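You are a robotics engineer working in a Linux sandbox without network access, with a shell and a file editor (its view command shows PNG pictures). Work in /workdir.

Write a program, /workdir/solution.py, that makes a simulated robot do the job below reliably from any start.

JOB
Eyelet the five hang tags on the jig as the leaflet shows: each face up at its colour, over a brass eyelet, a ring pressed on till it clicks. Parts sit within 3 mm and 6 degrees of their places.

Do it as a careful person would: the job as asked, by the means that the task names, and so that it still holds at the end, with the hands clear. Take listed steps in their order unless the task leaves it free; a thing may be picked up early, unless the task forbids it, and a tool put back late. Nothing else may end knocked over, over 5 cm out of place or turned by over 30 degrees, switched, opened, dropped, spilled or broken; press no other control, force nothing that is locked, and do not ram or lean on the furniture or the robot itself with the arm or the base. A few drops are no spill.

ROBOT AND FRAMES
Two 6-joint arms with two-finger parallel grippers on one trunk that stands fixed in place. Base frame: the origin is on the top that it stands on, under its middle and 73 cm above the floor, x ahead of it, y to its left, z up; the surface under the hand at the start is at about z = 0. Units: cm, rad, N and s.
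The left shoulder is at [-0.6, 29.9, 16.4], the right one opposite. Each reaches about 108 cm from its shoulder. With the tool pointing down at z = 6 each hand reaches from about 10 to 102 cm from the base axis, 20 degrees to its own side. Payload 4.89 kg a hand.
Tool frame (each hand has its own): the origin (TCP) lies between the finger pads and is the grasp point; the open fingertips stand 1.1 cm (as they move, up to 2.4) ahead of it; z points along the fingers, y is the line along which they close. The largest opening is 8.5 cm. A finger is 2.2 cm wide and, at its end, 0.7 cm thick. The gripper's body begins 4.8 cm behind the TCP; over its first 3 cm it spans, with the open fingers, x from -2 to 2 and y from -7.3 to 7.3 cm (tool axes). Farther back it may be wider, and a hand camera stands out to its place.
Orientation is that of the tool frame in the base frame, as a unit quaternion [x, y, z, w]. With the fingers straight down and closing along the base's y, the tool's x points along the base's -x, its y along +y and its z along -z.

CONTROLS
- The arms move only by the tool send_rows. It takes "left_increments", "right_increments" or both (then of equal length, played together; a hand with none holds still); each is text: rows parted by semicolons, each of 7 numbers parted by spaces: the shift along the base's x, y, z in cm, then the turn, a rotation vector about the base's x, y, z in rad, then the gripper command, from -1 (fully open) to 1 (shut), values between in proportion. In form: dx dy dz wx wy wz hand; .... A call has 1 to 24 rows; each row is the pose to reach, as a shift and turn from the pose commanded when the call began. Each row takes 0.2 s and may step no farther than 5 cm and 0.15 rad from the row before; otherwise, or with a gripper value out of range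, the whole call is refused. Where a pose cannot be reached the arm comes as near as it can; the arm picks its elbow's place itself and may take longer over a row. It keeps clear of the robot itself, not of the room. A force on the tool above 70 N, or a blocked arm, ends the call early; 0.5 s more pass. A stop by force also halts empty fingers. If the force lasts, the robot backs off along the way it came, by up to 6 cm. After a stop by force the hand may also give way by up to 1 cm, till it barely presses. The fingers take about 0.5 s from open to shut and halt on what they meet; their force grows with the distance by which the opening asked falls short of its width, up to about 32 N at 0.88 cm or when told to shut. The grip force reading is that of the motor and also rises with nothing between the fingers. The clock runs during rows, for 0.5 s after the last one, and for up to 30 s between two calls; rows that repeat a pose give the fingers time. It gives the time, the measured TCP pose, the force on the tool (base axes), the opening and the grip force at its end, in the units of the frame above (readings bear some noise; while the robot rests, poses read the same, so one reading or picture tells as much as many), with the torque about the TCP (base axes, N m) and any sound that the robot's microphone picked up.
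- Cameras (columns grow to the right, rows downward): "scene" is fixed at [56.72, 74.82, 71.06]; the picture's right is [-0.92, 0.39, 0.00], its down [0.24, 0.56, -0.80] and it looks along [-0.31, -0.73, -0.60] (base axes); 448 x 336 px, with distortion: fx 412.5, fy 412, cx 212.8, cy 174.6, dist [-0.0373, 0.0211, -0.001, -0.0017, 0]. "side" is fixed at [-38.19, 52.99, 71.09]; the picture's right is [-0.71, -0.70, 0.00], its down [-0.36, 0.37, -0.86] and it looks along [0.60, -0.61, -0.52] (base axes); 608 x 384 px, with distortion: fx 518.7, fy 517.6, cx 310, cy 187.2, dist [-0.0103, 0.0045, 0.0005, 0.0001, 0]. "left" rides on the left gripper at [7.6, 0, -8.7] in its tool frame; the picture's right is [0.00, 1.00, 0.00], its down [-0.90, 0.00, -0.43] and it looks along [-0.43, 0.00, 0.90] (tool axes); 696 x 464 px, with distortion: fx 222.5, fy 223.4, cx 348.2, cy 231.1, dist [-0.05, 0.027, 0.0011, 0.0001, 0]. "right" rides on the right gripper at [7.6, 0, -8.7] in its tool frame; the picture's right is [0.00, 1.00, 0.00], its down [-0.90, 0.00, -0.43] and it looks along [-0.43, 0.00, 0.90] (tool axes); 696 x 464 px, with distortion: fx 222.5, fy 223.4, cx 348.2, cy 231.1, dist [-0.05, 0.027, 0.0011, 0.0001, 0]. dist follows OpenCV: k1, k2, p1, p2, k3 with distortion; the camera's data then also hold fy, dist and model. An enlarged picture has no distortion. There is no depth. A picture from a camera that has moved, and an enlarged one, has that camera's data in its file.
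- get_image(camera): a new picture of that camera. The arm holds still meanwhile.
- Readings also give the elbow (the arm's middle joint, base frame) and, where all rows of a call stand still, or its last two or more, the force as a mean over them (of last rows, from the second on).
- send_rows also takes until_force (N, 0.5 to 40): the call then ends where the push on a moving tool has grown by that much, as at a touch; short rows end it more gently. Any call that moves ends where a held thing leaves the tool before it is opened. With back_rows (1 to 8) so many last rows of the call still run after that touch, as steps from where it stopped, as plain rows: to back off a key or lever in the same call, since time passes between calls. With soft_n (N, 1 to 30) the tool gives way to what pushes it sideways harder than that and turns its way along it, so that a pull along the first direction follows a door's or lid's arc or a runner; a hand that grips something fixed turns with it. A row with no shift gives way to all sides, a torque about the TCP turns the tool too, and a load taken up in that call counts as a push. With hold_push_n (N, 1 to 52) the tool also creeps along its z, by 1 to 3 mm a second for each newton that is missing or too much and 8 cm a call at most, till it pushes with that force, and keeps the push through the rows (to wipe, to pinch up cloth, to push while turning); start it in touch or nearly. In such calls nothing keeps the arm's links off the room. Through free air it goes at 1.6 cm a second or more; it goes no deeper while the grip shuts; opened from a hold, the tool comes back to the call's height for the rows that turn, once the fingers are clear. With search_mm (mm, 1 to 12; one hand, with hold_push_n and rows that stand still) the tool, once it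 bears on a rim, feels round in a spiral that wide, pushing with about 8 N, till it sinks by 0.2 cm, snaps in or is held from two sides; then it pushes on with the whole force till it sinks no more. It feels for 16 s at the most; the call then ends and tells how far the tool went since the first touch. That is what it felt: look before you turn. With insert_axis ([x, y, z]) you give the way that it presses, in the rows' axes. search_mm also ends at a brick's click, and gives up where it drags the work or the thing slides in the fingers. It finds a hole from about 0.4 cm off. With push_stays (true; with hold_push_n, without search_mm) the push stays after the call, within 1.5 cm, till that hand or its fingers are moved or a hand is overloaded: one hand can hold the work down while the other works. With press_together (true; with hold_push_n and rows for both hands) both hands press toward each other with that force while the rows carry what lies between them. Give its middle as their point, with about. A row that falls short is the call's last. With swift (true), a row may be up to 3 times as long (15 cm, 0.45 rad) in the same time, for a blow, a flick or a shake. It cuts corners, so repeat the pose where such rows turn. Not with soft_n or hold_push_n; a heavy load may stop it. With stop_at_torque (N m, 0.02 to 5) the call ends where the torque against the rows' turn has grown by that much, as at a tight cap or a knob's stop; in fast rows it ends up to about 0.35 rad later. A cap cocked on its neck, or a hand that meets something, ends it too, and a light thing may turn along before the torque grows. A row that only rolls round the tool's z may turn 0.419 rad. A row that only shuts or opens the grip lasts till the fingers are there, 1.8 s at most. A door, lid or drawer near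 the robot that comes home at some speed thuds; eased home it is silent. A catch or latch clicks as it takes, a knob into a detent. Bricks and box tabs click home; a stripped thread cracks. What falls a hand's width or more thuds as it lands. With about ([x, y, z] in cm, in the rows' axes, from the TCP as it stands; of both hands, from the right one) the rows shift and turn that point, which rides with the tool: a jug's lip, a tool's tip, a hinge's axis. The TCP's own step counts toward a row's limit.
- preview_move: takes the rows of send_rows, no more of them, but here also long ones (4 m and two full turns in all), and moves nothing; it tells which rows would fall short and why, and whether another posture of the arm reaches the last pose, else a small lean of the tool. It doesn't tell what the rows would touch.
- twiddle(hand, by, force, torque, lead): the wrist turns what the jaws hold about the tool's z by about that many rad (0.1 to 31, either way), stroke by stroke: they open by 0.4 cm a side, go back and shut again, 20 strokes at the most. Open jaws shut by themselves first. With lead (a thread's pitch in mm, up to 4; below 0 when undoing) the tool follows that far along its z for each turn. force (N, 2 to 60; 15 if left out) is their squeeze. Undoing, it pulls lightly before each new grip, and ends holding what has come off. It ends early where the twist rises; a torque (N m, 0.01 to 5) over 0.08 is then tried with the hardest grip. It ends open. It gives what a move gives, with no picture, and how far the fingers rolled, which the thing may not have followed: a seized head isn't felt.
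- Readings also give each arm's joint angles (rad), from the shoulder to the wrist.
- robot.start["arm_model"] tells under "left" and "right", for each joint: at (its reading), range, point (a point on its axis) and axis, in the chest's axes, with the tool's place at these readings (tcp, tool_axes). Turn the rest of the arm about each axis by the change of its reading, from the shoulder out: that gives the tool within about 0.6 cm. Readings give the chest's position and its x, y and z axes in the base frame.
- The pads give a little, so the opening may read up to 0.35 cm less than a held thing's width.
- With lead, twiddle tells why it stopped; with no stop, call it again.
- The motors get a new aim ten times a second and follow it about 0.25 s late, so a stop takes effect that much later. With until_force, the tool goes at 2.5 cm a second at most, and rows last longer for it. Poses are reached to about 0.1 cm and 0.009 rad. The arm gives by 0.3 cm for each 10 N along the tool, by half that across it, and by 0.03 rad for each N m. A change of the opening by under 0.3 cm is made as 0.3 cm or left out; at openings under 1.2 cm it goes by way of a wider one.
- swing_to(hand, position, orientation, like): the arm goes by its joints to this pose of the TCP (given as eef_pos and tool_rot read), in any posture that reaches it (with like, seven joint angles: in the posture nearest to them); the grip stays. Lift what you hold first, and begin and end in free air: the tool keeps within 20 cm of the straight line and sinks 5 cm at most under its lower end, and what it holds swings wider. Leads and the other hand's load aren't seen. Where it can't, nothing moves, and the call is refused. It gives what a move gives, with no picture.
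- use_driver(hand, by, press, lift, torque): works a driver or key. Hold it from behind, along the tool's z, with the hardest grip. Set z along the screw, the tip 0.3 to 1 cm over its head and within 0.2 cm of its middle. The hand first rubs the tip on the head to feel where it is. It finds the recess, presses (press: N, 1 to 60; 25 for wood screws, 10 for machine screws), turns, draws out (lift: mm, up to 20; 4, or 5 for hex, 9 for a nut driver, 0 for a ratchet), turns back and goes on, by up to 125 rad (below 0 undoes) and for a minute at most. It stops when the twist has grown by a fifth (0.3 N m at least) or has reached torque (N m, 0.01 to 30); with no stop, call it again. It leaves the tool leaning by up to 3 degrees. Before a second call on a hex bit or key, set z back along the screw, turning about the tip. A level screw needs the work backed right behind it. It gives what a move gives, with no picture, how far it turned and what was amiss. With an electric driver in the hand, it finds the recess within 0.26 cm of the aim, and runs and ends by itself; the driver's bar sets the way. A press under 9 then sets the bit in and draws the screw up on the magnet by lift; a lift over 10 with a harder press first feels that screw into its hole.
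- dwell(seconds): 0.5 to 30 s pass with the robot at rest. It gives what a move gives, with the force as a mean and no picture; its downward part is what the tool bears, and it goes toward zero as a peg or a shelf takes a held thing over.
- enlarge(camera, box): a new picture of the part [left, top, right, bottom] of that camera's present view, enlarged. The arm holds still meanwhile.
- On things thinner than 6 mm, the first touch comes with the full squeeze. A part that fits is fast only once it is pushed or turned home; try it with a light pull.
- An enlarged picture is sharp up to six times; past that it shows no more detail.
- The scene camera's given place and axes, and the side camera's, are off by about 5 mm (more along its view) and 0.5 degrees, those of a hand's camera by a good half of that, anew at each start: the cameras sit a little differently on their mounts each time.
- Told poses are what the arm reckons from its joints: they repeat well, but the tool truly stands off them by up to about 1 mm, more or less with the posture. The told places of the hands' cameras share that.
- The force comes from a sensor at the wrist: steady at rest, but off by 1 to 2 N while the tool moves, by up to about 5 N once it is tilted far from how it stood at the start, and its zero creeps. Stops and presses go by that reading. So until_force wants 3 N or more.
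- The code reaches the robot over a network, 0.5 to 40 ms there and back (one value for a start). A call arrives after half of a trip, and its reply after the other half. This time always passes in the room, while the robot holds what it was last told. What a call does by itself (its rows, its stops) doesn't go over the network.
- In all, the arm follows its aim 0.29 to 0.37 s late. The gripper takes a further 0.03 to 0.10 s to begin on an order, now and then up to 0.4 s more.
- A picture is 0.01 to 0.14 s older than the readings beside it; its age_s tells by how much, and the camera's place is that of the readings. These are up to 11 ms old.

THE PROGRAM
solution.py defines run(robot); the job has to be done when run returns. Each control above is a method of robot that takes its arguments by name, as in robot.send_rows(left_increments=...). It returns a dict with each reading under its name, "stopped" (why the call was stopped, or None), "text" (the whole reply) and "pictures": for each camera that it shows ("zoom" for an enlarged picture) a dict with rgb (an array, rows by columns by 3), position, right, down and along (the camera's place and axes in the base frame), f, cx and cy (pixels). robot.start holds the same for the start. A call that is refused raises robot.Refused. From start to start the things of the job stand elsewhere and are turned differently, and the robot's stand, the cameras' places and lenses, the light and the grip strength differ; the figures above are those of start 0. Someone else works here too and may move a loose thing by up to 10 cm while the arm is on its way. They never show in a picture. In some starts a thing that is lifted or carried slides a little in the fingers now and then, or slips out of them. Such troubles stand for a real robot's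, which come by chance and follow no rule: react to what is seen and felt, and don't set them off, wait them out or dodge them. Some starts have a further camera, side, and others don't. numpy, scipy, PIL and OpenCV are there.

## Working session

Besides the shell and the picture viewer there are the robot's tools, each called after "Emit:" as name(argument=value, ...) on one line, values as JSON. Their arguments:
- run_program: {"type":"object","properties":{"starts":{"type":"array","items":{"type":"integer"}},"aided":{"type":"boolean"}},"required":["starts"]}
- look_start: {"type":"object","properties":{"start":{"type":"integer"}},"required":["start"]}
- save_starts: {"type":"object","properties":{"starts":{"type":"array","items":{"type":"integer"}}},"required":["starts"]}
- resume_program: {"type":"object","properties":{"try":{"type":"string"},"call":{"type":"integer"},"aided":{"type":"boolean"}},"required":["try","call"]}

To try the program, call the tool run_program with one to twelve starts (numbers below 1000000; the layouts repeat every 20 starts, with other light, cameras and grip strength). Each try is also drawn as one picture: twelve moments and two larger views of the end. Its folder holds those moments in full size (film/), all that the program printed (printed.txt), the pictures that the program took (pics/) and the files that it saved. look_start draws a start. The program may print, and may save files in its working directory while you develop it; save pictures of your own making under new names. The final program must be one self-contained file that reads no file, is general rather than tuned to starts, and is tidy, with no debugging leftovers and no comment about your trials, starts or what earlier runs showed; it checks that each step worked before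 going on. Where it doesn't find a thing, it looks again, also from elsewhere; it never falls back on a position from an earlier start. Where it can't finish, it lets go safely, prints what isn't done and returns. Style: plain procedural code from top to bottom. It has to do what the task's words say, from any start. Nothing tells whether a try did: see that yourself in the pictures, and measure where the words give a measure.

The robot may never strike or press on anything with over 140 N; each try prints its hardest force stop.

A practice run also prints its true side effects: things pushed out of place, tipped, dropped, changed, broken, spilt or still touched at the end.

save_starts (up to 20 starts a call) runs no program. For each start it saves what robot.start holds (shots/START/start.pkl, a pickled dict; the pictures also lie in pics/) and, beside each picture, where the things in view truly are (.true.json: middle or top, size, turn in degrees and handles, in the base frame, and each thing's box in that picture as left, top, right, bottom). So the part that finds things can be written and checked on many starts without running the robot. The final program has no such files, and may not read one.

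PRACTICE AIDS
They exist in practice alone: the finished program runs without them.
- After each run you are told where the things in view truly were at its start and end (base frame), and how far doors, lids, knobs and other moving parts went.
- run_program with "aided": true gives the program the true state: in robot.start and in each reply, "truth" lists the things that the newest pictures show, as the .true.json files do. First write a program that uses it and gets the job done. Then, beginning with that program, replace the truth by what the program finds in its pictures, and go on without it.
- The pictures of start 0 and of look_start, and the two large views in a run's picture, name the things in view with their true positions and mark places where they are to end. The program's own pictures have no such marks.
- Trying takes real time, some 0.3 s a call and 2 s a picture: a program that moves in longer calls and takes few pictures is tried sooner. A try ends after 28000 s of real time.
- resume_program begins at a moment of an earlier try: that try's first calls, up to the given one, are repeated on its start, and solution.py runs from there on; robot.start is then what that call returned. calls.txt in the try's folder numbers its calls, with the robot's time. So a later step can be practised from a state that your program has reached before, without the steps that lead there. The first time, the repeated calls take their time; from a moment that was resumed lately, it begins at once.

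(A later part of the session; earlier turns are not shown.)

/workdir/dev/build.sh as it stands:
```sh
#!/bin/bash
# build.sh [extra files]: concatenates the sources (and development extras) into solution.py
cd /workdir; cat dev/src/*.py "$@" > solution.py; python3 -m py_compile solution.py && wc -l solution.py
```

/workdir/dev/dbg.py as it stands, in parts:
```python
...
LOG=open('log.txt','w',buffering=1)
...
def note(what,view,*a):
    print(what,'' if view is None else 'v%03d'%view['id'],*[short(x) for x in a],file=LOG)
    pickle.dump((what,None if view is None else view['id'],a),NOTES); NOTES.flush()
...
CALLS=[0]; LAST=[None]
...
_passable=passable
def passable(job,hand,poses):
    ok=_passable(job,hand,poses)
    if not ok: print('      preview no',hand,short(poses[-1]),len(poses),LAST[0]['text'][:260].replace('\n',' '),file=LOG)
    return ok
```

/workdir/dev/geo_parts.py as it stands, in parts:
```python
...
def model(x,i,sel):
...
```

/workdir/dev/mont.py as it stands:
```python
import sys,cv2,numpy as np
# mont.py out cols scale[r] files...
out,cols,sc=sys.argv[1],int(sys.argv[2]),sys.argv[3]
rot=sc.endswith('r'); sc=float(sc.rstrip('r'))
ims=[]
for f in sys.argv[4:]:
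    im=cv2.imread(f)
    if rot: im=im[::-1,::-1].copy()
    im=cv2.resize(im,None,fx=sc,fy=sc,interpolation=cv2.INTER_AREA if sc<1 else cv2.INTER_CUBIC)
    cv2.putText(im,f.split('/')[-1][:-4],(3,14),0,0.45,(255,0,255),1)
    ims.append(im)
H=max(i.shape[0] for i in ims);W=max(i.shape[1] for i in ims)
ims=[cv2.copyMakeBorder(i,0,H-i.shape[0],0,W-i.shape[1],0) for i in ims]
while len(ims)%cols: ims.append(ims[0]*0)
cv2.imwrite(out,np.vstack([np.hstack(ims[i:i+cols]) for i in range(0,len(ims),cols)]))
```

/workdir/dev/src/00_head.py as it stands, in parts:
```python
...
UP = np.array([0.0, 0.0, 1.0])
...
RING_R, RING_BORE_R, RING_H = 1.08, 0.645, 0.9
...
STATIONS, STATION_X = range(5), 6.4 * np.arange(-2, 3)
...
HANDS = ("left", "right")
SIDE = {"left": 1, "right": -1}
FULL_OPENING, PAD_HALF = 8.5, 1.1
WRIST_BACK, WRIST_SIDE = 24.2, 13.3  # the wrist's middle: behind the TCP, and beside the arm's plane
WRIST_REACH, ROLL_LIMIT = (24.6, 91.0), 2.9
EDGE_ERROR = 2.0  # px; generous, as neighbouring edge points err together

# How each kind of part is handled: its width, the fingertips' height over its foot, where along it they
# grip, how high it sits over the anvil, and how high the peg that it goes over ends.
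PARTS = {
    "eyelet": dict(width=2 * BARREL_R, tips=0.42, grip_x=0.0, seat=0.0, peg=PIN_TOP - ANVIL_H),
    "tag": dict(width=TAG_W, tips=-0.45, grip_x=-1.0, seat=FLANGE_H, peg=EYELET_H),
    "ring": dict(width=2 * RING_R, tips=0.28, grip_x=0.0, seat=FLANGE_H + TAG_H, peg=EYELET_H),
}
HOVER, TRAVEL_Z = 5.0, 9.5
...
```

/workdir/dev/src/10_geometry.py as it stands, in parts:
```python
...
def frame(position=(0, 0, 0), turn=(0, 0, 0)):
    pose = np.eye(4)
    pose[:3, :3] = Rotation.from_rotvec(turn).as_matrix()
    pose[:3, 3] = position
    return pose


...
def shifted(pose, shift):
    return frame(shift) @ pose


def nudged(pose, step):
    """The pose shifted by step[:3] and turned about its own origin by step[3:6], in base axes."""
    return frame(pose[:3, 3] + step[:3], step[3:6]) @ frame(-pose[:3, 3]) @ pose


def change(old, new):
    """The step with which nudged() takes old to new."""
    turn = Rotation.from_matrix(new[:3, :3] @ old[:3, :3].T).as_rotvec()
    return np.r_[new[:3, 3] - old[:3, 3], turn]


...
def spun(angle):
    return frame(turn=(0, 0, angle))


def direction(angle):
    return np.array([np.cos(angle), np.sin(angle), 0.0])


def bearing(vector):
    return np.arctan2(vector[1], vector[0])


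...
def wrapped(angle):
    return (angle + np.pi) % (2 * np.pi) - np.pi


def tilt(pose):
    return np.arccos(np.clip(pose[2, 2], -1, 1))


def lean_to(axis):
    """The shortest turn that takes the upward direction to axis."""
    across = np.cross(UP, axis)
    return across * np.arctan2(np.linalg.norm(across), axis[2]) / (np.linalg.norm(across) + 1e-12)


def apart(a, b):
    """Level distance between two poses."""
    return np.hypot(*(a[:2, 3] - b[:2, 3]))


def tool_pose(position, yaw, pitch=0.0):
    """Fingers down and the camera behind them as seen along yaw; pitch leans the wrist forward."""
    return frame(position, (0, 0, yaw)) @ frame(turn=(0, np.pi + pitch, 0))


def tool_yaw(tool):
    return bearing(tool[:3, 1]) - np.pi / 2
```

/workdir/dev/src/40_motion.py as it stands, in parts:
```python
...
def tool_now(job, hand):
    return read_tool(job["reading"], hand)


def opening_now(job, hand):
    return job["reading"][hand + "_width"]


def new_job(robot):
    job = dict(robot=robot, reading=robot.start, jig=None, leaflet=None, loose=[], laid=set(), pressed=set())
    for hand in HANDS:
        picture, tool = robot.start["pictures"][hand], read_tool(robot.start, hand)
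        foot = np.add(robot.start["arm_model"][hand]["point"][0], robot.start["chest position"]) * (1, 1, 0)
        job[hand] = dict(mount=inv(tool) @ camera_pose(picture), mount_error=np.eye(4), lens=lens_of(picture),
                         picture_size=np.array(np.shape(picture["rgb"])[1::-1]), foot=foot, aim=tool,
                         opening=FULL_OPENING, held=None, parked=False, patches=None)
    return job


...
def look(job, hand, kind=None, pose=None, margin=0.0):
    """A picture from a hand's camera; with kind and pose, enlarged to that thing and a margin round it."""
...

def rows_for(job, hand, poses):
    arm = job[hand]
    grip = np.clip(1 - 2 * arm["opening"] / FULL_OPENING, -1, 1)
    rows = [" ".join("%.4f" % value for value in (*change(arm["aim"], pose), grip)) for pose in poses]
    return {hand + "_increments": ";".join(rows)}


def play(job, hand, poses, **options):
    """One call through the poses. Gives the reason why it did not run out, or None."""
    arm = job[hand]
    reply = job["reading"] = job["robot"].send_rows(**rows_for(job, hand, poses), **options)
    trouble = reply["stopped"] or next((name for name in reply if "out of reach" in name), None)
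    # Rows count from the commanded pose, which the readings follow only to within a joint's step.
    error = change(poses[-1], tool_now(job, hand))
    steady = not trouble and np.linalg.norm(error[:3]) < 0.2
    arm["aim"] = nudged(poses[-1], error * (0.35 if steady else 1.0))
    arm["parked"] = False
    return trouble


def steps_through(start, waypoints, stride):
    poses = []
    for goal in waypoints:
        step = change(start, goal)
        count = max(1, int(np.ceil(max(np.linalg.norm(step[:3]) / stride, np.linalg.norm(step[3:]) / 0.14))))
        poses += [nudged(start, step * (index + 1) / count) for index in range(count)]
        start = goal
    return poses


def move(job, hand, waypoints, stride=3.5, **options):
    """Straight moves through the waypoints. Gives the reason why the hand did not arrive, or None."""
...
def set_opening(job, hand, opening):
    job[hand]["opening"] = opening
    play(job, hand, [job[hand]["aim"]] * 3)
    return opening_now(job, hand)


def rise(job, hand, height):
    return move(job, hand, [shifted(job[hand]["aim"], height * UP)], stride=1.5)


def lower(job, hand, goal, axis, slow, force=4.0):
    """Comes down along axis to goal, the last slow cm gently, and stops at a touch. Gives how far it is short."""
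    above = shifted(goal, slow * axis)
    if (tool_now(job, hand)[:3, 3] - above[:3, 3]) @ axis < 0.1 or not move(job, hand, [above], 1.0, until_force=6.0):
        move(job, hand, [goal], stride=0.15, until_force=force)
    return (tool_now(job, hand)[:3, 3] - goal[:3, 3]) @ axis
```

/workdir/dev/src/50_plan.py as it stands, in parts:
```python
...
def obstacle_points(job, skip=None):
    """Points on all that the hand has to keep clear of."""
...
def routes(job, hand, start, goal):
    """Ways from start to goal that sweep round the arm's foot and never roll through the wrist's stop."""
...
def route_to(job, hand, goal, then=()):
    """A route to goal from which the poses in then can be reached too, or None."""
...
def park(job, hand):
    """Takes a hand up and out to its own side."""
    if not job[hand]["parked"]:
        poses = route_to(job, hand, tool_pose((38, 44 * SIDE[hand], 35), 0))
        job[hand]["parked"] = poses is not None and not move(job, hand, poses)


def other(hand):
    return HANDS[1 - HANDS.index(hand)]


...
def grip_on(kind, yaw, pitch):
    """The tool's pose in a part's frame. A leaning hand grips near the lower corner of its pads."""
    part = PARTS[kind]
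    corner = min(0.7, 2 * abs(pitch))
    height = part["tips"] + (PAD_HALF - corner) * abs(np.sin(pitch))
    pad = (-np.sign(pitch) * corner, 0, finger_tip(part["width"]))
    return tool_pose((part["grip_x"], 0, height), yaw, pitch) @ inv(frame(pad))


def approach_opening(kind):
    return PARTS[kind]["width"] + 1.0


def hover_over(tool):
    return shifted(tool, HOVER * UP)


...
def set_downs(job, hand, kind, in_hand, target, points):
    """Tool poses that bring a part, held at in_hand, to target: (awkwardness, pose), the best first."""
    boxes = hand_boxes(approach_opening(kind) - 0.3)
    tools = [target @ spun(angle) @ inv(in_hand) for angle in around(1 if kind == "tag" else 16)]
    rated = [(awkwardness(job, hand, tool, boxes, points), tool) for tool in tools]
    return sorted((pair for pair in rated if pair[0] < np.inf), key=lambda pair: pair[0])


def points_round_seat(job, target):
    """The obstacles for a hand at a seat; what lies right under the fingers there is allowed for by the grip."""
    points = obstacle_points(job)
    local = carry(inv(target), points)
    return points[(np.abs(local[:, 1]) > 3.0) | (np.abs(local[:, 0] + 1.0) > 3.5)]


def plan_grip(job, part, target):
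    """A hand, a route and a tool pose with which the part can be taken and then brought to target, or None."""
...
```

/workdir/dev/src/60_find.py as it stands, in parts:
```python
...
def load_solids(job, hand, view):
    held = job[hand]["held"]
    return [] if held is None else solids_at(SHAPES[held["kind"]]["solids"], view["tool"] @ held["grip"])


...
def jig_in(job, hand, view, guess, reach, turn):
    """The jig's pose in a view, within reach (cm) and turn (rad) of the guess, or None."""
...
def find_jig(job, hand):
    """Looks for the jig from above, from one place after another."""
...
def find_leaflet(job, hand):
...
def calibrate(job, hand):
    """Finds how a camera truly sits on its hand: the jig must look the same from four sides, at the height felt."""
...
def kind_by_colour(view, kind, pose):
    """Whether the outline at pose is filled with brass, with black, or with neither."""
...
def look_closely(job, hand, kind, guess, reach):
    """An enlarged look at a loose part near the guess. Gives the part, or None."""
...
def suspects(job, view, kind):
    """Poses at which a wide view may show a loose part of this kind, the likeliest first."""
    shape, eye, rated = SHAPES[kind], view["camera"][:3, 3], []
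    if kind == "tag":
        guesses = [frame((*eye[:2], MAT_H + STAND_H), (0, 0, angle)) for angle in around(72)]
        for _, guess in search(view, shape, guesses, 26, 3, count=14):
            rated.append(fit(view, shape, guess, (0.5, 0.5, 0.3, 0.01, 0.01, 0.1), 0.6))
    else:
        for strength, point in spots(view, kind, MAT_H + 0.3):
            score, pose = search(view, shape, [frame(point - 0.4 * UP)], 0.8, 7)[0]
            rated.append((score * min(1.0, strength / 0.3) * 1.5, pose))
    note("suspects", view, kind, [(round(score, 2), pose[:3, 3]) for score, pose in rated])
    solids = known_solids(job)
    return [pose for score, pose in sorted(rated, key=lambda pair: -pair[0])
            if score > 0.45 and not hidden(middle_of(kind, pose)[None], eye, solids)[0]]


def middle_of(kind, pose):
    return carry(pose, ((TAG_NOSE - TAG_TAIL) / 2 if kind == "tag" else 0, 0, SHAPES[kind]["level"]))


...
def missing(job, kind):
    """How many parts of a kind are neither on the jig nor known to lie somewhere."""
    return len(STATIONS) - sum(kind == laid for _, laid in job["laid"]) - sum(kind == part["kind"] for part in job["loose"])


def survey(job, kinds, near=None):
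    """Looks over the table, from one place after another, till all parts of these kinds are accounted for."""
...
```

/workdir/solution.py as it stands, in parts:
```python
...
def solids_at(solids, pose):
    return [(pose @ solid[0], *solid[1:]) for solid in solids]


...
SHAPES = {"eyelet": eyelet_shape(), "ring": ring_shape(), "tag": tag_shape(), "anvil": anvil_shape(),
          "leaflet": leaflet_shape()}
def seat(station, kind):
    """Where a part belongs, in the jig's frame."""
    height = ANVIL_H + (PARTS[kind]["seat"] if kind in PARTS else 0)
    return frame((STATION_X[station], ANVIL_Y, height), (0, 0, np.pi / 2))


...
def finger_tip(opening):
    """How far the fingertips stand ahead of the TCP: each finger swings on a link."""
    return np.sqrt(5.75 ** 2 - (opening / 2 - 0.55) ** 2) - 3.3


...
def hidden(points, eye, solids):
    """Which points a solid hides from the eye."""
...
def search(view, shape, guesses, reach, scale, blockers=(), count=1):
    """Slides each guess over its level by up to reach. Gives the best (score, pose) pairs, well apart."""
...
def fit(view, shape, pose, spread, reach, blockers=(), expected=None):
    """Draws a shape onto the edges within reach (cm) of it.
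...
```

View /workdir/runs/009_start0/film.png

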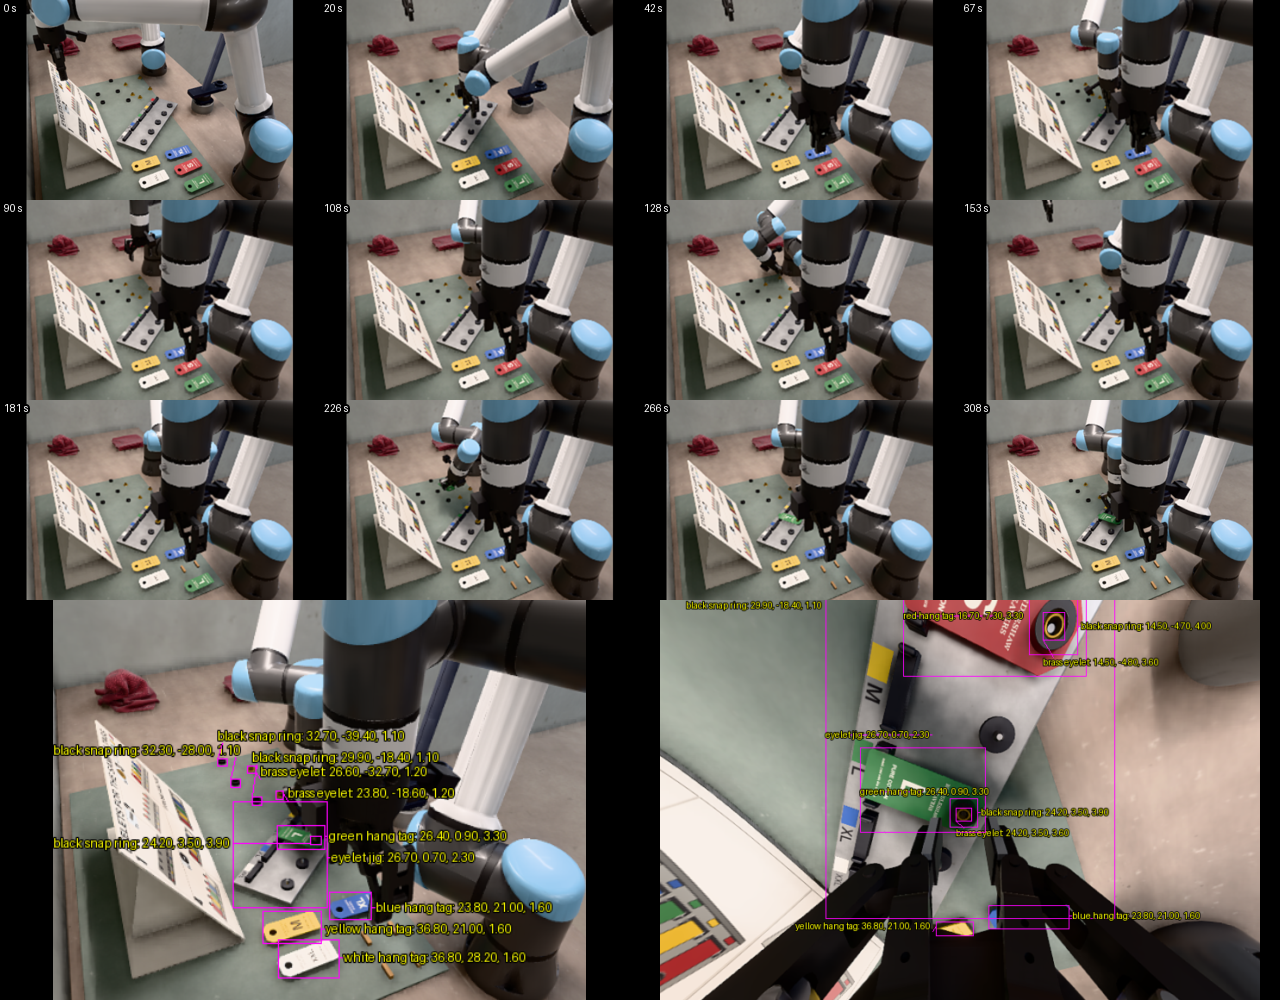

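```bash
cd /workdir; python3 - <<'EOF'
p='dev/src/40_motion.py'; s=open(p).read()
a=s.index('def rows_for'); b=s.index('def steps_through')
s=s[:a]+'''def rows_for(job, hand, poses):
    arm = job[hand]
    grip = np.clip(1 - 2 * arm["opening"] / FULL_OPENING, -1, 1)
    rows, turn = [], np.zeros(3)
    for pose in poses:
        step = change(arm["aim"], pose)
        # Past half a turn, a rotation vector has to grow on instead of flipping over.
        axis = step[3:] / (np.linalg.norm(step[3:]) + 1e-12)
        turn = step[3:] + 2 * np.pi * axis * np.round((turn - step[3:]) @ axis / (2 * np.pi))
        rows.append(" ".join("%.4f" % value for value in (*step[:3], *turn, grip)))
    return {hand + "_increments": ";".join(rows)}


def play(job, hand, poses, pressing=False, **options):
    """One call through the poses. Gives the reason why it did not run out, or None."""
    arm = job[hand]
    reply = job["reading"] = job["robot"].send_rows(**rows_for(job, hand, poses), **options)
    trouble = reply["stopped"] or next((name for name in reply if "out of reach" in name), None)
    job["clicks"] += any(sound in str(reply.get("heard")) for sound in ("snap", "click"))
    # Rows count from the commanded pose, which the readings follow only to within a joint's step.
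    error = change(poses[-1], tool_now(job, hand))
    if trouble or not pressing:
        steady = not trouble and np.linalg.norm(error[:3]) < 0.2
        arm["aim"] = nudged(poses[-1], error * (0.35 if steady else 1.0))
    else:
        arm["aim"] = poses[-1]
    arm["parked"] = None
    return trouble


'''+s[b:]
s=s.replace("laid=set(), pressed=set())","laid=set(), pressed=set(),\n               clicks=0)").replace("parked=False","parked=None")
open(p,'w').write(s)
p='dev/src/00_head.py'; s=open(p).read()
s=s.replace("(24.6, 91.0), 2.9","(24.6, 91.0), 2.98")
open(p,'w').write(s)
EOF
cat > dev/exp3.py <<'EOF'


def run(robot):
    job=new_job(robot)
    for hand in HANDS:
        t=tool_now(job,hand); move(job,hand,[shifted(t,(0,0,38-t[2,3])),tool_pose((38,t[1,3],38),0)])
    def go(hand,g):
        p=route_to(job,hand,g); return p is not None and not move(job,hand,p)
    go('right',tool_pose((38,-44,35),0))
    print(go('left',tool_pose((50,20,50),0,-1.5))); look(job,'left')
    print(go('left',tool_pose((30,70,50),1.3,-1.3))); look(job,'left')
    for P in ((38,44,35),(46,31,42),(46,31,50),(50,42,45),(36,32,48),(55,55,38),(60,32,44)):
        print(P,go('left',tool_pose(P,0)),end=' ')
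        for x,y in ((26.2,21),(26.2,28.4),(26.2,35.6),(31,45),(39,28.4)):
            r=''
            for yaw in (0,np.pi):
                for lean in (0,0.3):
                    g=tool_pose((x,y,3.4),yaw,lean*np.cos(yaw))
                    ps=next(routes(job,'right',job['right']['aim'],hover_over(g)))
                    r+='+' if _passable(job,'right',ps+[g]) else ('o' if 'other arm' in LAST[0]['text'] else '-')
            print(r,end=' ')
        print()
    go('left',tool_pose((38,44,35),0))
EOF
bash dev/build.sh dev/dbg.py dev/exp3.py
```

```text
1274 solution.py
```

Emit:
run_program(starts=[0], aided=true)

```text
start 0: the program ran to its end; ended at 34 s after 164 calls; force stops 0; side effects: none; picture: runs/010_start0/film.png
truly, at the start (base frame, cm): eyelet jig middle [26.7, 0.7, 2.3], turned 41.0 degrees; brass eyelet middle [23.8, -18.6, 1.2], turned 43.0 degrees; red hang tag middle [23.8, 28.2, 1.6], turned -87.0 degrees; brass eyelet middle [16.3, -23.6, 1.2], turned 29.0 degrees; yellow hang tag middle [36.8, 21.0, 1.6], turned -92.0 degrees; brass eyelet middle [17.2, -36.1, 1.2], turned 40.0 degrees; green hang tag middle [23.8, 35.4, 1.6], turned -88.0 degrees; brass eyelet middle [26.3, -22.5, 1.2], turned -90.0 degrees; blue hang tag middle [23.8, 21.0, 1.6], turned -93.0 degrees; brass eyelet middle [26.6, -32.7, 1.2], turned -49.0 degrees; white hang tag middle [36.8, 28.2, 1.6], turned -89.0 degrees; black snap ring middle [29.9, -18.4, 1.1], turned 82.0 degrees; black snap ring middle [32.3, -28.0, 1.1], turned -90.0 degrees; black snap ring middle [32.7, -39.4, 1.1], turned -7.0 degrees; black snap ring middle [41.6, -21.8, 1.1], turned -16.0 degrees; black snap ring middle [42.2, -29.4, 1.1], turned -73.0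 degrees
truly, at the end (base frame, cm): eyelet jig middle [26.7, 0.7, 2.3], turned 41.0 degrees; brass eyelet middle [23.8, -18.6, 1.2], turned 43.0 degrees; red hang tag middle [23.8, 28.2, 1.6], turned -87.0 degrees; brass eyelet middle [16.3, -23.6, 1.2], turned 29.0 degrees; yellow hang tag middle [36.8, 21.0, 1.6], turned -92.0 degrees; brass eyelet middle [17.2, -36.1, 1.2], turned 40.0 degrees; green hang tag middle [23.8, 35.4, 1.6], turned -88.0 degrees; brass eyelet middle [26.3, -22.5, 1.2], turned -90.0 degrees; blue hang tag middle [23.8, 21.0, 1.6], turned -93.0 degrees; brass eyelet middle [26.6, -32.7, 1.2], turned -49.0 degrees; white hang tag middle [36.8, 28.2, 1.6], turned -89.0 degrees; black snap ring middle [29.9, -18.4, 1.1], turned 82.0 degrees; black snap ring middle [32.3, -28.0, 1.1], turned -90.0 degrees; black snap ring middle [32.7, -39.4, 1.1], turned -7.0 degrees; black snap ring middle [41.6, -21.8, 1.1], turned -16.0 degrees; black snap ring middle [42.2, -29.4, 1.1], turned -73.0 degrees
True
False
(38, 44, 35) True ++++ ooo+ oo+o oooo ++++ 
(46, 31, 42) True ++++ ++++ +o+o oooo ++++ 
(46, 31, 50) True ++++ ++++ ++++ +-+- ++++ 
(50, 42, 45) True ++++ o+++ o+++ +-+- ++++ 
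(36, 32, 48) True ++++ ++++ ++++ +-+- ++++ 
(55, 55, 38) True ++++ ooo+ ooo+ +-+- ++++ 
(60, 32, 44) True ++++ ++++ ++++ +-+- ++++
```

```bash
cd /workdir; python3 dev/mont.py dev/m.png 2 0.9r runs/010_start0/pics/0[0-9][1-9]_left.png runs/010_start0/pics/0[1-9]0_left.png 2>&1 || python3 dev/mont.py dev/m.png 2 0.9r $(ls runs/010_start0/pics/*_left.png | tail -2); ls runs/010_start0/pics | head -20
```

```text
000_left.json
000_left.png
000_right.json
000_right.png
000_scene.json
000_scene.png
000_side.json
000_side.png
009_left.json
009_left.png
010_left.json
010_left.png
```

View /workdir/dev/m.png

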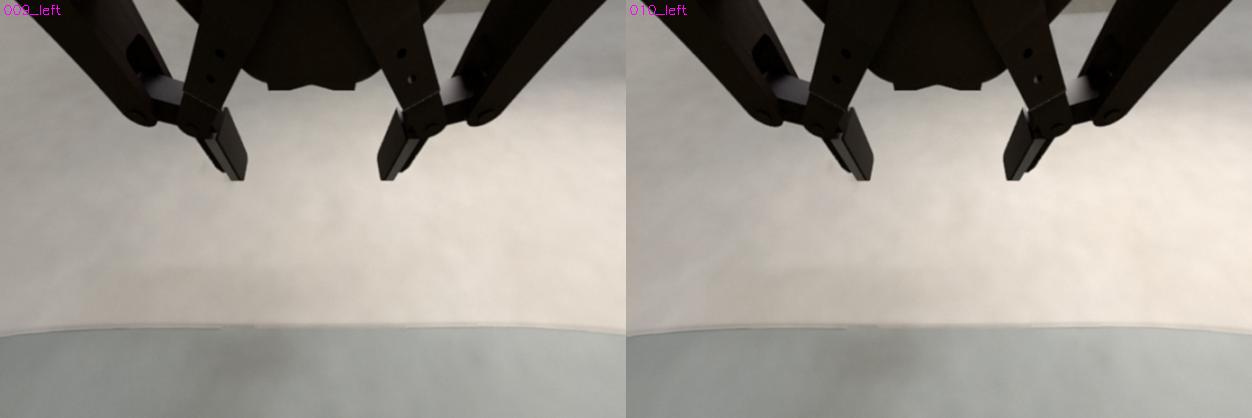

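```bash
cd /workdir; python3 - <<'EOF'
p='dev/src/40_motion.py'; s=open(p).read()
s=s.replace('''    reply = job["reading"] = job["robot"].send_rows(**rows_for(job, hand, poses), **options)
''','''    try:
        reply = job["reading"] = job["robot"].send_rows(**rows_for(job, hand, poses), **options)
    except job["robot"].Refused as refusal:
        return str(refusal)
''').replace('parked=None','parked=False').replace('arm["parked"] = None','arm["parked"] = False')
open(p,'w').write(s)
p='dev/src/50_plan.py'; s=open(p).read()
s=s.replace("tool_pose((38, 44 * SIDE[hand], 35), 0)","tool_pose((38, 33 * SIDE[hand], 48), 0)")
s=s.replace("corner = min(0.7, 2 * abs(pitch))","corner = min(1.0, 1.6 * abs(pitch))")
open(p,'w').write(s)
p='dev/src/60_find.py'; s=open(p).read()
s=s.replace('''            if score > 0.45 and not hidden(middle_of(kind, pose)[None], eye, solids)[0]]''','''            if score > 0.45 and apart(pose, view["camera"]) < 30
            and not hidden(middle_of(kind, pose)[None], eye, solids)[0]]''')
open(p,'w').write(s)
EOF
cat > dev/src/70_steps.py <<'EOF'


# ---------------------------------------------------------------- taking parts

def forget(job, part):
    job["loose"] = [each for each in job["loose"] if each is not part]


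def holding(job, hand):
    return job[hand]["held"] is not None and opening_now(job, hand) > job[hand]["opening"] + 0.3


def let_go(job, hand):
    """Opens just wide enough to free the part, and rises clear of it."""
    held, job[hand]["held"] = job[hand]["held"], None
    set_opening(job, hand, max(PARTS[held["kind"]]["width"], opening_now(job, hand)) + 0.75)
    rise(job, hand, HOVER)


def take(job, part, target):
    """Picks a loose part up, so held that it can be brought to target. Gives the hand, or None."""
    kind, width = part["kind"], PARTS[part["kind"]]["width"]
    plan = plan_grip(job, part, target)
    if plan is None:
        part["failed"].append(part["pose"])
        return None
    hand, poses, tool = plan
    job[hand]["opening"] = approach_opening(kind) + 1.0
    if move(job, hand, poses):
        part["failed"].append(tool)
        return None
    seen = look_closely(job, hand, kind, part["pose"], 1.0)
    if seen is None or seen["station"] != part["station"]:
        forget(job, part)
        return None
    was = part["pose"]
    part["pose"] = seen["pose"] if kind == "tag" else turned_like(seen["pose"], was)
    if np.linalg.norm(change(was, part["pose"]) / (0.7, 0.7, 2, 0.15, 0.15, 0.15)) > 1:
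        return None
    tool = part["pose"] @ inv(was) @ tool
    job[hand]["opening"] = approach_opening(kind)
    if move(job, hand, [shifted(tool, 3 * UP)]) or lower(job, hand, tool, UP, 1.5) > PARTS[kind]["spare"]:
        part["failed"].append(tool)
        rise(job, hand, HOVER)
        return None
    grip = inv(tool_now(job, hand)) @ part["pose"]
    job[hand]["held"] = dict(part, grip=shifted(grip, (0, -grip[1, 3], 0)))
    if abs(set_opening(job, hand, width - 0.9) - width + 0.05) > 0.35:
        part["failed"].append(tool)
        let_go(job, hand)
        return None
    forget(job, part)
    rise(job, hand, HOVER)
    return hand


def see_grip(job, hand):
    """Measures how the held part lies between the pads. Gives whether it is seen there."""
    held = job[hand]["held"]
    kind, grip, shape = held["kind"], held["grip"], SHAPES[held["kind"]]
    if kind != "tag":
        grip = grip @ spun(bearing(grip[1, :3]) - np.pi / 2)
    view = look(job, hand, kind, tool_now(job, hand) @ grip, 0.8)
    expected, pivot = view["tool"] @ grip, frame((PARTS[kind]["grip_x"], 0, shape["level"]))
    starts = [expected]
    for pitches in ((0,), (-0.1, 0.1), (-0.2, -0.35, -0.5, -0.7), (0.2, 0.35, 0.5, 0.7)):
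        guesses = [expected @ pivot @ frame(turn=(0, pitch, 0)) @ inv(pivot) for pitch in pitches]
        starts.append(search(view, shape, guesses, 1.0, 16)[0][1])
    fits = [fit(view, shape, start, (0.4, 0.1, 0.3, 0.02, 0.3, 0.02), 0.12, expected=expected) for start in starts]
    score, pose = max(fits, key=lambda pair: pair[0])
    note("grip " + kind, view, score, pose, change(np.eye(4), inv(expected) @ pose), [pair[0] for pair in fits])
    if score > 0.42:
        held["grip"] = inv(view["tool"]) @ pose
    return score > 0.42


# ---------------------------------------------------------------- laying parts on the jig

def laid_solids(job, station, kinds):
    return [solid for kind in kinds if (station, kind) in job["laid"]
            for solid in solids_at(SHAPES[kind]["solids"], job["jig"] @ seat(station, kind))]


def track_jig(job, hand):
    """Checks from where the hand stands that the jig is still in its place, and follows it if not."""
    was = job["jig"]
    pose = jig_in(job, hand, look(job, hand), was, 11, 0.04)
    if pose is None:
        find_jig(job, hand)
        return False
    job["jig"] = pose
    return apart(pose, was) < 1.0


def see_seat(job, hand, station, kind):
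    """Where a part is to go, measured on the pin or the eyelet that it goes over; None if that isn't seen."""
    peg = "anvil" if kind == "eyelet" else "eyelet"
    expected = job["jig"] @ seat(station, peg)
    view = look(job, hand, peg, expected, 0.8)
    blockers = load_solids(job, hand, view) + laid_solids(job, station, ["tag"])
    guess = search(view, SHAPES[peg], [expected], 0.4, 30, blockers)[0][1]
    score, pose = fit(view, SHAPES[peg], guess, (0.2, 0.2, 0.06, 0.003, 0.003, 1e-3), 0.08, blockers, expected)
    note("seat " + peg, view, score, pose, change(expected, pose))
    return shifted(job["jig"] @ seat(station, kind), pose[:3, 3] - expected[:3, 3]) if score > 0.45 else None


def viewpoint(job, kind, tool, target):
    """A pose near the hover from which the camera sees past the held part to its seat."""
    if kind != "tag":
        return hover_over(tool)
    forward = direction(tool_yaw(tool))
    aside = target[:3, 1] * np.sign((job["jig"][:3, 3] + 0.1 * target[:3, 1] - target[:3, 3]) @ target[:3, 1])
    return shifted(hover_over(tool), 5.5 * aside + 3.0 * forward * (forward @ target[:3, 0] > 0))


def bring(job, hand, station, skip=0):
    """Carries the held part to where its seat can be seen; skip picks another side. Gives whether it got there."""
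    kind, grip = job[hand]["held"]["kind"], job[hand]["held"]["grip"]
    target = job["jig"] @ seat(station, kind)
    tools = [tool for _, tool in set_downs(job, hand, kind, grip, target, points_round_seat(job, target))]
    for tool in (tools[skip:] + tools[:skip])[:10]:
        for stop in (viewpoint(job, kind, tool, target), hover_over(tool)):
            poses = route_to(job, hand, stop, [hover_over(tool), tool])
            if poses is not None:
                return not move(job, hand, poses)
    return False


def thread(job, hand, target, feel):
    """Lowers the held part over its peg, feeling round for it if asked. Gives whether it may be let go."""
    kind, grip = job[hand]["held"]["kind"], job[hand]["held"]["grip"]
    depth, axis = PARTS[kind]["peg"] - PARTS[kind]["seat"], target[:3, 2]
    goal = (target if kind == "tag" else turned_like(target, tool_now(job, hand) @ grip)) @ inv(grip)
    if move(job, hand, [hover_over(goal), shifted(goal, (depth + 1.2) * axis)], stride=2.0):
        return False
    short = lower(job, hand, shifted(goal, -0.15 * axis), axis, depth + 0.55) - 0.15
    note("thread", None, kind, short, change(goal, tool_now(job, hand)))
    if feel and abs(short - depth) < 0.35 and holding(job, hand):
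        play(job, hand, [job[hand]["aim"]] * 3, hold_push_n=8, search_mm=3, insert_axis=list(-axis))
        short = (tool_now(job, hand)[:3, 3] - goal[:3, 3]) @ axis
        note("felt", None, kind, short, change(goal, tool_now(job, hand)))
    if short < depth - 0.3:
        return True
    rise(job, hand, HOVER)
    return False


def seated(job, hand, station, kind):
    """The pose of a part that the hand's camera shows in its seat, or None."""
    expected, shape = job["jig"] @ seat(station, kind), SHAPES[kind]
    view = look(job, hand, kind, expected, 0.9)
    blockers = laid_solids(job, station, list(PARTS)[list(PARTS).index(kind) + 1:])
    guess = search(view, shape, [expected], 0.6, 10 if kind == "tag" else 20, blockers)[0][1]
    spread = (0.3, 0.3, 0.15, 0.05, 0.05, 0.05 if kind == "tag" else 1e-3)
    score, pose = fit(view, shape, guess, spread, 0.12, blockers, expected)
    off = change(np.eye(4), inv(expected) @ pose)
    note("seated " + kind, view, score, pose, off)
    limits = (0.5, 0.5, 0.4, 0.1, 0.06, 0.06) if kind == "tag" else (0.5, 0.5, 0.4, 0.12, 0.12, 1.0)
    right_colour = kind == "tag" or kind_by_colour(view, kind, pose) == kind
    return pose if score > 0.5 and right_colour and (np.abs(off) < limits).all() else None


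def stand_over(job, hand, station, turn=0.0):
    """Brings an empty, upright hand over a station, this one if it can, about turn from how it stands.

    Gives the hand that stands there, or None.
    """
    target = job["jig"] @ seat(station, "ring")
    points, yaw = points_round_seat(job, target), tool_yaw(tool_now(job, hand)) + turn
    for each in (hand, other(hand)):
        options = set_downs(job, each, "ring", inv(grip_on("ring", 0, 0)), turned_like(target, spun(yaw)), points)
        options.sort(key=lambda pair: pair[0] + 0.5 * abs(wrapped(tool_yaw(pair[1]) - yaw)))
        for _, tool in options[:8]:
            park(job, other(each))
            poses = route_to(job, each, hover_over(tool), [tool])
            if poses is not None:
                job[each]["opening"] = approach_opening("tag")
                return None if move(job, each, poses) else each
    return None


def confirm(job, hand, station, kind):
    """Whether a part sits in its seat, as seen from where the hand is or else from another side."""
    if seated(job, hand, station, kind) is not None:
        return True
    hand = stand_over(job, hand, station, 1.6)
    if hand is not None:
        track_jig(job, hand)
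    return hand is not None and seated(job, hand, station, kind) is not None


def put_back(job, hand):
    """Sets the held part down where it came from."""
    held = job[hand]["held"]
    tools = set_downs(job, hand, held["kind"], held["grip"], held["pose"], obstacle_points(job))
    for tool in [tool for _, tool in tools[:6]] + [held["tool"]]:
        poses = route_to(job, hand, hover_over(tool), [tool])
        if poses is not None and not move(job, hand, poses):
            lower(job, hand, shifted(tool, -0.8 * UP), UP, 2.5)
            break
    else:
        lower(job, hand, shifted(tool_now(job, hand), -tool_now(job, hand)[2, 3] * UP), UP, 2.0)
    let_go(job, hand)


def lay(job, hand, station):
    """Lays the held part in its seat, and ends with an empty hand. Gives whether the part sits there."""
    kind, misses, tracked = job[hand]["held"]["kind"], 0, False
    for _ in range(7):
        there = holding(job, hand) and bring(job, hand, station, 3 * misses)
        if not holding(job, hand):
            break
        if there and not tracked and not track_jig(job, hand):
            tracked = True
            continue
        target = see_seat(job, hand, station, kind) if there and see_grip(job, hand) else None
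        if target is not None and (thread(job, hand, target, misses > 0) or not holding(job, hand)):
            let_go(job, hand)
            return confirm(job, hand, station, kind)
        misses, tracked = misses + 1, False
        if misses == 4:
            break
    if holding(job, hand):
        put_back(job, hand)
    else:
        job[hand]["held"] = None
    return False


def press(job, hand, station):
    """Presses a ring with the shut fingertips, harder step by step, till it clicks. Gives whether it did."""
    clicks = job["clicks"]
    for attempt in range(3):
        hand = stand_over(job, hand, station, 1.2 * attempt)
        if hand is None:
            return False
        if attempt:
            track_jig(job, hand)
        ring = seated(job, hand, station, "ring")
        if ring is None:
            continue
        axis, top = job["jig"][:3, 2], ring[:3, 3] + (RING_H + finger_tip(0)) * job["jig"][:3, 2]
        goal = frame(top, lean_to(axis)) @ tool_pose((0, 0, 0), tool_yaw(tool_now(job, hand)))
        set_opening(job, hand, 0.0)
        move(job, hand, [shifted(goal, 2 * axis)])
        idle, depth = np.array(job["reading"][hand + "_force"]), 0.0
        short = lower(job, hand, shifted(goal, -0.7 * axis), axis, 1.4) - 0.7
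        touch = job[hand]["aim"]
        while abs(short) < 0.55 and job["clicks"] == clicks and depth < 3.2:
            push = (job["reading"][hand + "_force"] - idle) @ axis
            if push > PRESS_LIMIT - 3:
                break
            depth += min(12.0, PRESS_LIMIT - push) * GIVE
            if play(job, hand, steps_through(job[hand]["aim"], [shifted(touch, -depth * axis)], 0.2), pressing=True):
                break
        note("press", None, station, short, depth, job["reading"][hand + "_force"], job["clicks"] - clicks)
        play(job, hand, steps_through(job[hand]["aim"], [shifted(touch, 0.4 * axis)], 0.25))
        rise(job, hand, HOVER - 1)
        if job["clicks"] > clicks:
            return True
    return False
EOF
cat > dev/src/80_run.py <<'EOF'


# ---------------------------------------------------------------- the job

def prepare(job):
    """Clears the hands, finds the leaflet and the jig, and calibrates both cameras. Gives whether all that worked."""
    for hand in HANDS:
        tool = tool_now(job, hand)
        move(job, hand, [shifted(tool, (40 - tool[2, 3]) * UP), tool_pose((38, tool[1, 3], 40), 0)])
    if not any(find_leaflet(job, hand) for hand in HANDS):
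        return False
    return all(any(find_jig(job, hand) and calibrate(job, hand) for _ in range(3)) for hand in HANDS)


def fill(job, station, kind):
    """Fetches a part for a station and lays it there. Gives the hand that did it, or None."""
    lost_at = None
    for _ in range(10):
        if lost_at is not None or not parts_for(job, station, kind):
            survey(job, [kind], lost_at)
        parts, lost_at = parts_for(job, station, kind), None
        if not parts:
            return None
        hand = take(job, parts[0], job["jig"] @ seat(station, kind))
        if hand is None:
            lost_at = parts[0]["pose"][:2, 3] if missing(job, kind) else None
        elif lay(job, hand, station):
            job["laid"].add((station, kind))
            return hand
        else:
            lost_at = tool_now(job, hand)[:2, 3]
    return None


def parts_for(job, station, kind):
    parts = [part for part in job["loose"] if part["kind"] == kind and part["station"] in (None, station)]
    return sorted(parts, key=lambda part: (len(part["failed"]), tilt(part["pose"])))


def run(robot):
    job = new_job(robot)
    if prepare(job):
        survey(job, ["tag", "eyelet", "ring"])
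        below = None
        for kind in PARTS:
            for station in STATIONS:
                if below is None or (station, below) in job["laid"]:
                    clicks = job["clicks"]
                    hand = fill(job, station, kind)
                    if kind == "ring" and hand is not None and (job["clicks"] > clicks or press(job, hand, station)):
                        job["pressed"].add(station)
            below = kind
    for hand in HANDS:
        park(job, hand)
    for station in STATIONS:
        undone = [kind + " not laid" for kind in PARTS if (station, kind) not in job["laid"]]
        if station not in job["pressed"]:
            print("Not done at station %d: %s" % (station + 1, ", ".join(undone + ["ring not pressed home"])))
EOF
python3 - <<'EOF'
p='/workdir/dev/src/00_head.py'; s=open(p).read()
s=s.replace('''# How each kind of part is handled: its width, the fingertips' height over its foot, where along it they
# grip, how high it sits over the anvil, and how high the peg that it goes over ends.''','''# The parts in the leaflet's order: the width gripped, the fingertips' height over the part's foot and how much
# higher they may stay, where along it they grip, and how far over the anvil its seat and its peg's top lie.''')
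s=s.replace("tips=0.42, grip_x","tips=0.42, spare=0.35, grip_x").replace("tips=-0.45, grip_x","tips=-0.45, spare=0.5, grip_x").replace("tips=0.28, grip_x","tips=0.32, spare=0.35, grip_x")
s=s.replace("EDGE_ERROR = 2.0","GIVE, PRESS_LIMIT = 0.03, 54.0  # cm that the arm gives for each N; the hardest press\nEDGE_ERROR = 2.0")
open(p,'w').write(s)
p='/workdir/dev/src/10_geometry.py'; s=open(p).read()
s=s.replace('''def apart(a, b):''','''def turned_like(pose, model):
    """A round thing's pose, spun about its axis to face as the model does."""
    return pose @ spun(bearing(pose[:3, :3].T @ model[:3, 0]))


def apart(a, b):''')
open(p,'w').write(s)
p='/workdir/dev/src/70_steps.py'; s=open(p).read()
s=s.replace("dict(part, grip=shifted","dict(part, tool=tool, grip=shifted")
open(p,'w').write(s)
p='/workdir/dev/dbg.py'; s=open(p).read()
s=s.replace("LAST[0]['text'][:260]","LAST[0]['text'].split('(',1)[-1][:60]")
s+='''def traced(name):
    f=globals()[name]
    def g(job,*a,**k):
        print('>',name,*[short(x['pose']) if isinstance(x,dict) else short(x) for x in a][:3],file=LOG)
        r=f(job,*a,**k); print('<',name,short(r),'c%d'%CALLS[0],file=LOG); return r
    globals()[name]=g
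for n in ('take','lay','press','survey','put_back','find_jig','fill'): traced(n)
'''
open(p,'w').write(s)
EOF
cd /workdir; bash dev/build.sh dev/dbg.py; python3 -m pyflakes solution.py 2>/dev/null | head
```

```text
1456 solution.py
```

Emit:
run_program(starts=[0,4])

```text
start 0: the program ran to its end; ended at 1260 s after 1153 calls; force stops 0; side effects: none; picture: runs/011_start0/film.png
truly, at the start (base frame, cm): eyelet jig middle [26.7, 0.7, 2.3], turned 41.0 degrees; brass eyelet middle [23.8, -18.6, 1.2], turned 43.0 degrees; red hang tag middle [23.8, 28.2, 1.6], turned -87.0 degrees; brass eyelet middle [16.3, -23.6, 1.2], turned 29.0 degrees; yellow hang tag middle [36.8, 21.0, 1.6], turned -92.0 degrees; brass eyelet middle [17.2, -36.1, 1.2], turned 40.0 degrees; green hang tag middle [23.8, 35.4, 1.6], turned -88.0 degrees; brass eyelet middle [26.3, -22.5, 1.2], turned -90.0 degrees; blue hang tag middle [23.8, 21.0, 1.6], turned -93.0 degrees; brass eyelet middle [26.6, -32.7, 1.2], turned -49.0 degrees; white hang tag middle [36.8, 28.2, 1.6], turned -89.0 degrees; black snap ring middle [29.9, -18.4, 1.1], turned 82.0 degrees; black snap ring middle [32.3, -28.0, 1.1], turned -90.0 degrees; black snap ring middle [32.7, -39.4, 1.1], turned -7.0 degrees; black snap ring middle [41.6, -21.8, 1.1], turned -16.0 degrees; black snap ring middle [42.2, -29.4, 1.1], turned -73.0 degrees
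truly, at the end (base frame, cm): eyelet jig middle [26.7, 0.7, 2.3], turned 41.0 degrees; brass eyelet middle [24.2, 3.6, 3.6], turned 84.0 degrees; red hang tag middle [23.9, 28.5, 1.6], turned -87.0 degrees; brass eyelet middle [33.9, 11.9, 3.6], turned 20.0 degrees; yellow hang tag middle [21.5, -3.1, 3.3], turned 40.0 degrees; brass eyelet middle [29.0, 7.7, 3.6], turned 61.0 degrees; green hang tag middle [26.4, 1.1, 3.3], turned 40.0 degrees; brass eyelet middle [19.4, -0.6, 3.6], turned -49.0 degrees; blue hang tag middle [24.6, 19.9, 1.6], turned -84.0 degrees; brass eyelet middle [14.5, -4.8, 3.6], turned 38.0 degrees; white hang tag middle [36.2, 9.3, 3.3], turned 41.0 degrees; black snap ring middle [29.9, -18.4, 1.1], turned 82.0 degrees; black snap ring middle [32.3, -28.0, 1.1], turned -90.0 degrees; black snap ring middle [19.4, -0.6, 3.9], turned 69.0 degrees; black snap ring middle [24.2, 3.6, 3.9], turned 48.0 degrees; black snap ring middle [33.9, 11.9, 3.9], turned -32.0 degrees
Not done at station 1: tag not laid, ring not laid, ring not pressed home
Not done at station 4: tag not laid, ring not laid, ring not pressed home

start 4: the program ran to its end; ended at 822 s after 962 calls; force stops 0; side effects: none; picture: runs/011_start4/film.png
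truly, at the start (base frame, cm): eyelet jig middle [29.6, 9.0, 2.3], turned -90.0 degrees; brass eyelet middle [12.9, -8.3, 0.6], turned -155.0 degrees; red hang tag middle [28.8, 38.2, 1.6], turned -87.0 degrees; brass eyelet middle [20.3, -21.2, 1.0], turned 144.0 degrees; yellow hang tag middle [41.8, 31.0, 1.6], turned -92.0 degrees; brass eyelet middle [29.7, -27.4, 1.2], turned -95.0 degrees; green hang tag middle [28.8, 45.4, 1.6], turned -88.0 degrees; brass eyelet middle [31.3, -12.5, 1.2], turned -90.0 degrees; blue hang tag middle [28.8, 31.0, 1.6], turned -93.0 degrees; brass eyelet middle [31.3, -18.0, 1.2], turned -90.0 degrees; white hang tag middle [41.8, 38.2, 1.6], turned -89.0 degrees; black snap ring middle [37.3, -12.5, 1.1], turned -90.0 degrees; black snap ring middle [37.3, -18.0, 1.1], turned -90.0 degrees; black snap ring middle [35.4, -22.8, 1.1], turned -69.0 degrees; black snap ring middle [42.3, -5.1, 1.1], turned -124.0 degrees; black snap ring middle [45.2, -15.1, 1.1], turned 76.0 degrees
truly, at the end (base frame, cm): eyelet jig middle [29.6, 9.0, 2.3], turned -90.0 degrees; brass eyelet middle [33.4, 15.4, 3.6], turned -155.0 degrees; red hang tag middle [30.1, 21.8, 3.3], turned -90.0 degrees; brass eyelet middle [33.4, -3.8, 3.6], turned 168.0 degrees; yellow hang tag middle [30.1, 15.4, 3.3], turned -90.0 degrees; brass eyelet middle [33.5, 21.8, 3.6], turned -50.0 degrees; green hang tag middle [30.0, 9.1, 3.3], turned -90.0 degrees; brass eyelet middle [33.4, 9.0, 3.6], turned -67.0 degrees; blue hang tag middle [30.0, 2.7, 3.3], turned -90.0 degrees; brass eyelet middle [33.4, 2.6, 3.6], turned -67.0 degrees; white hang tag middle [30.0, -3.8, 3.3], turned -90.0 degrees; black snap ring middle [37.3, -12.5, 1.1], turned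 -90.0 degrees; black snap ring middle [37.3, -18.0, 1.1], turned -90.0 degrees; black snap ring middle [35.4, -22.8, 1.1], turned -69.0 degrees; black snap ring middle [42.3, -5.1, 1.1], turned -124.0 degrees; black snap ring middle [45.2, -15.1, 1.1], turned 76.0 degrees
Not done at station 1: ring not laid, ring not pressed home
Not done at station 2: ring not laid, ring not pressed home
Not done at station 3: ring not laid, ring not pressed home
Not done at station 4: ring not laid, ring not pressed home
Not done at station 5: ring not laid, ring not pressed home
```

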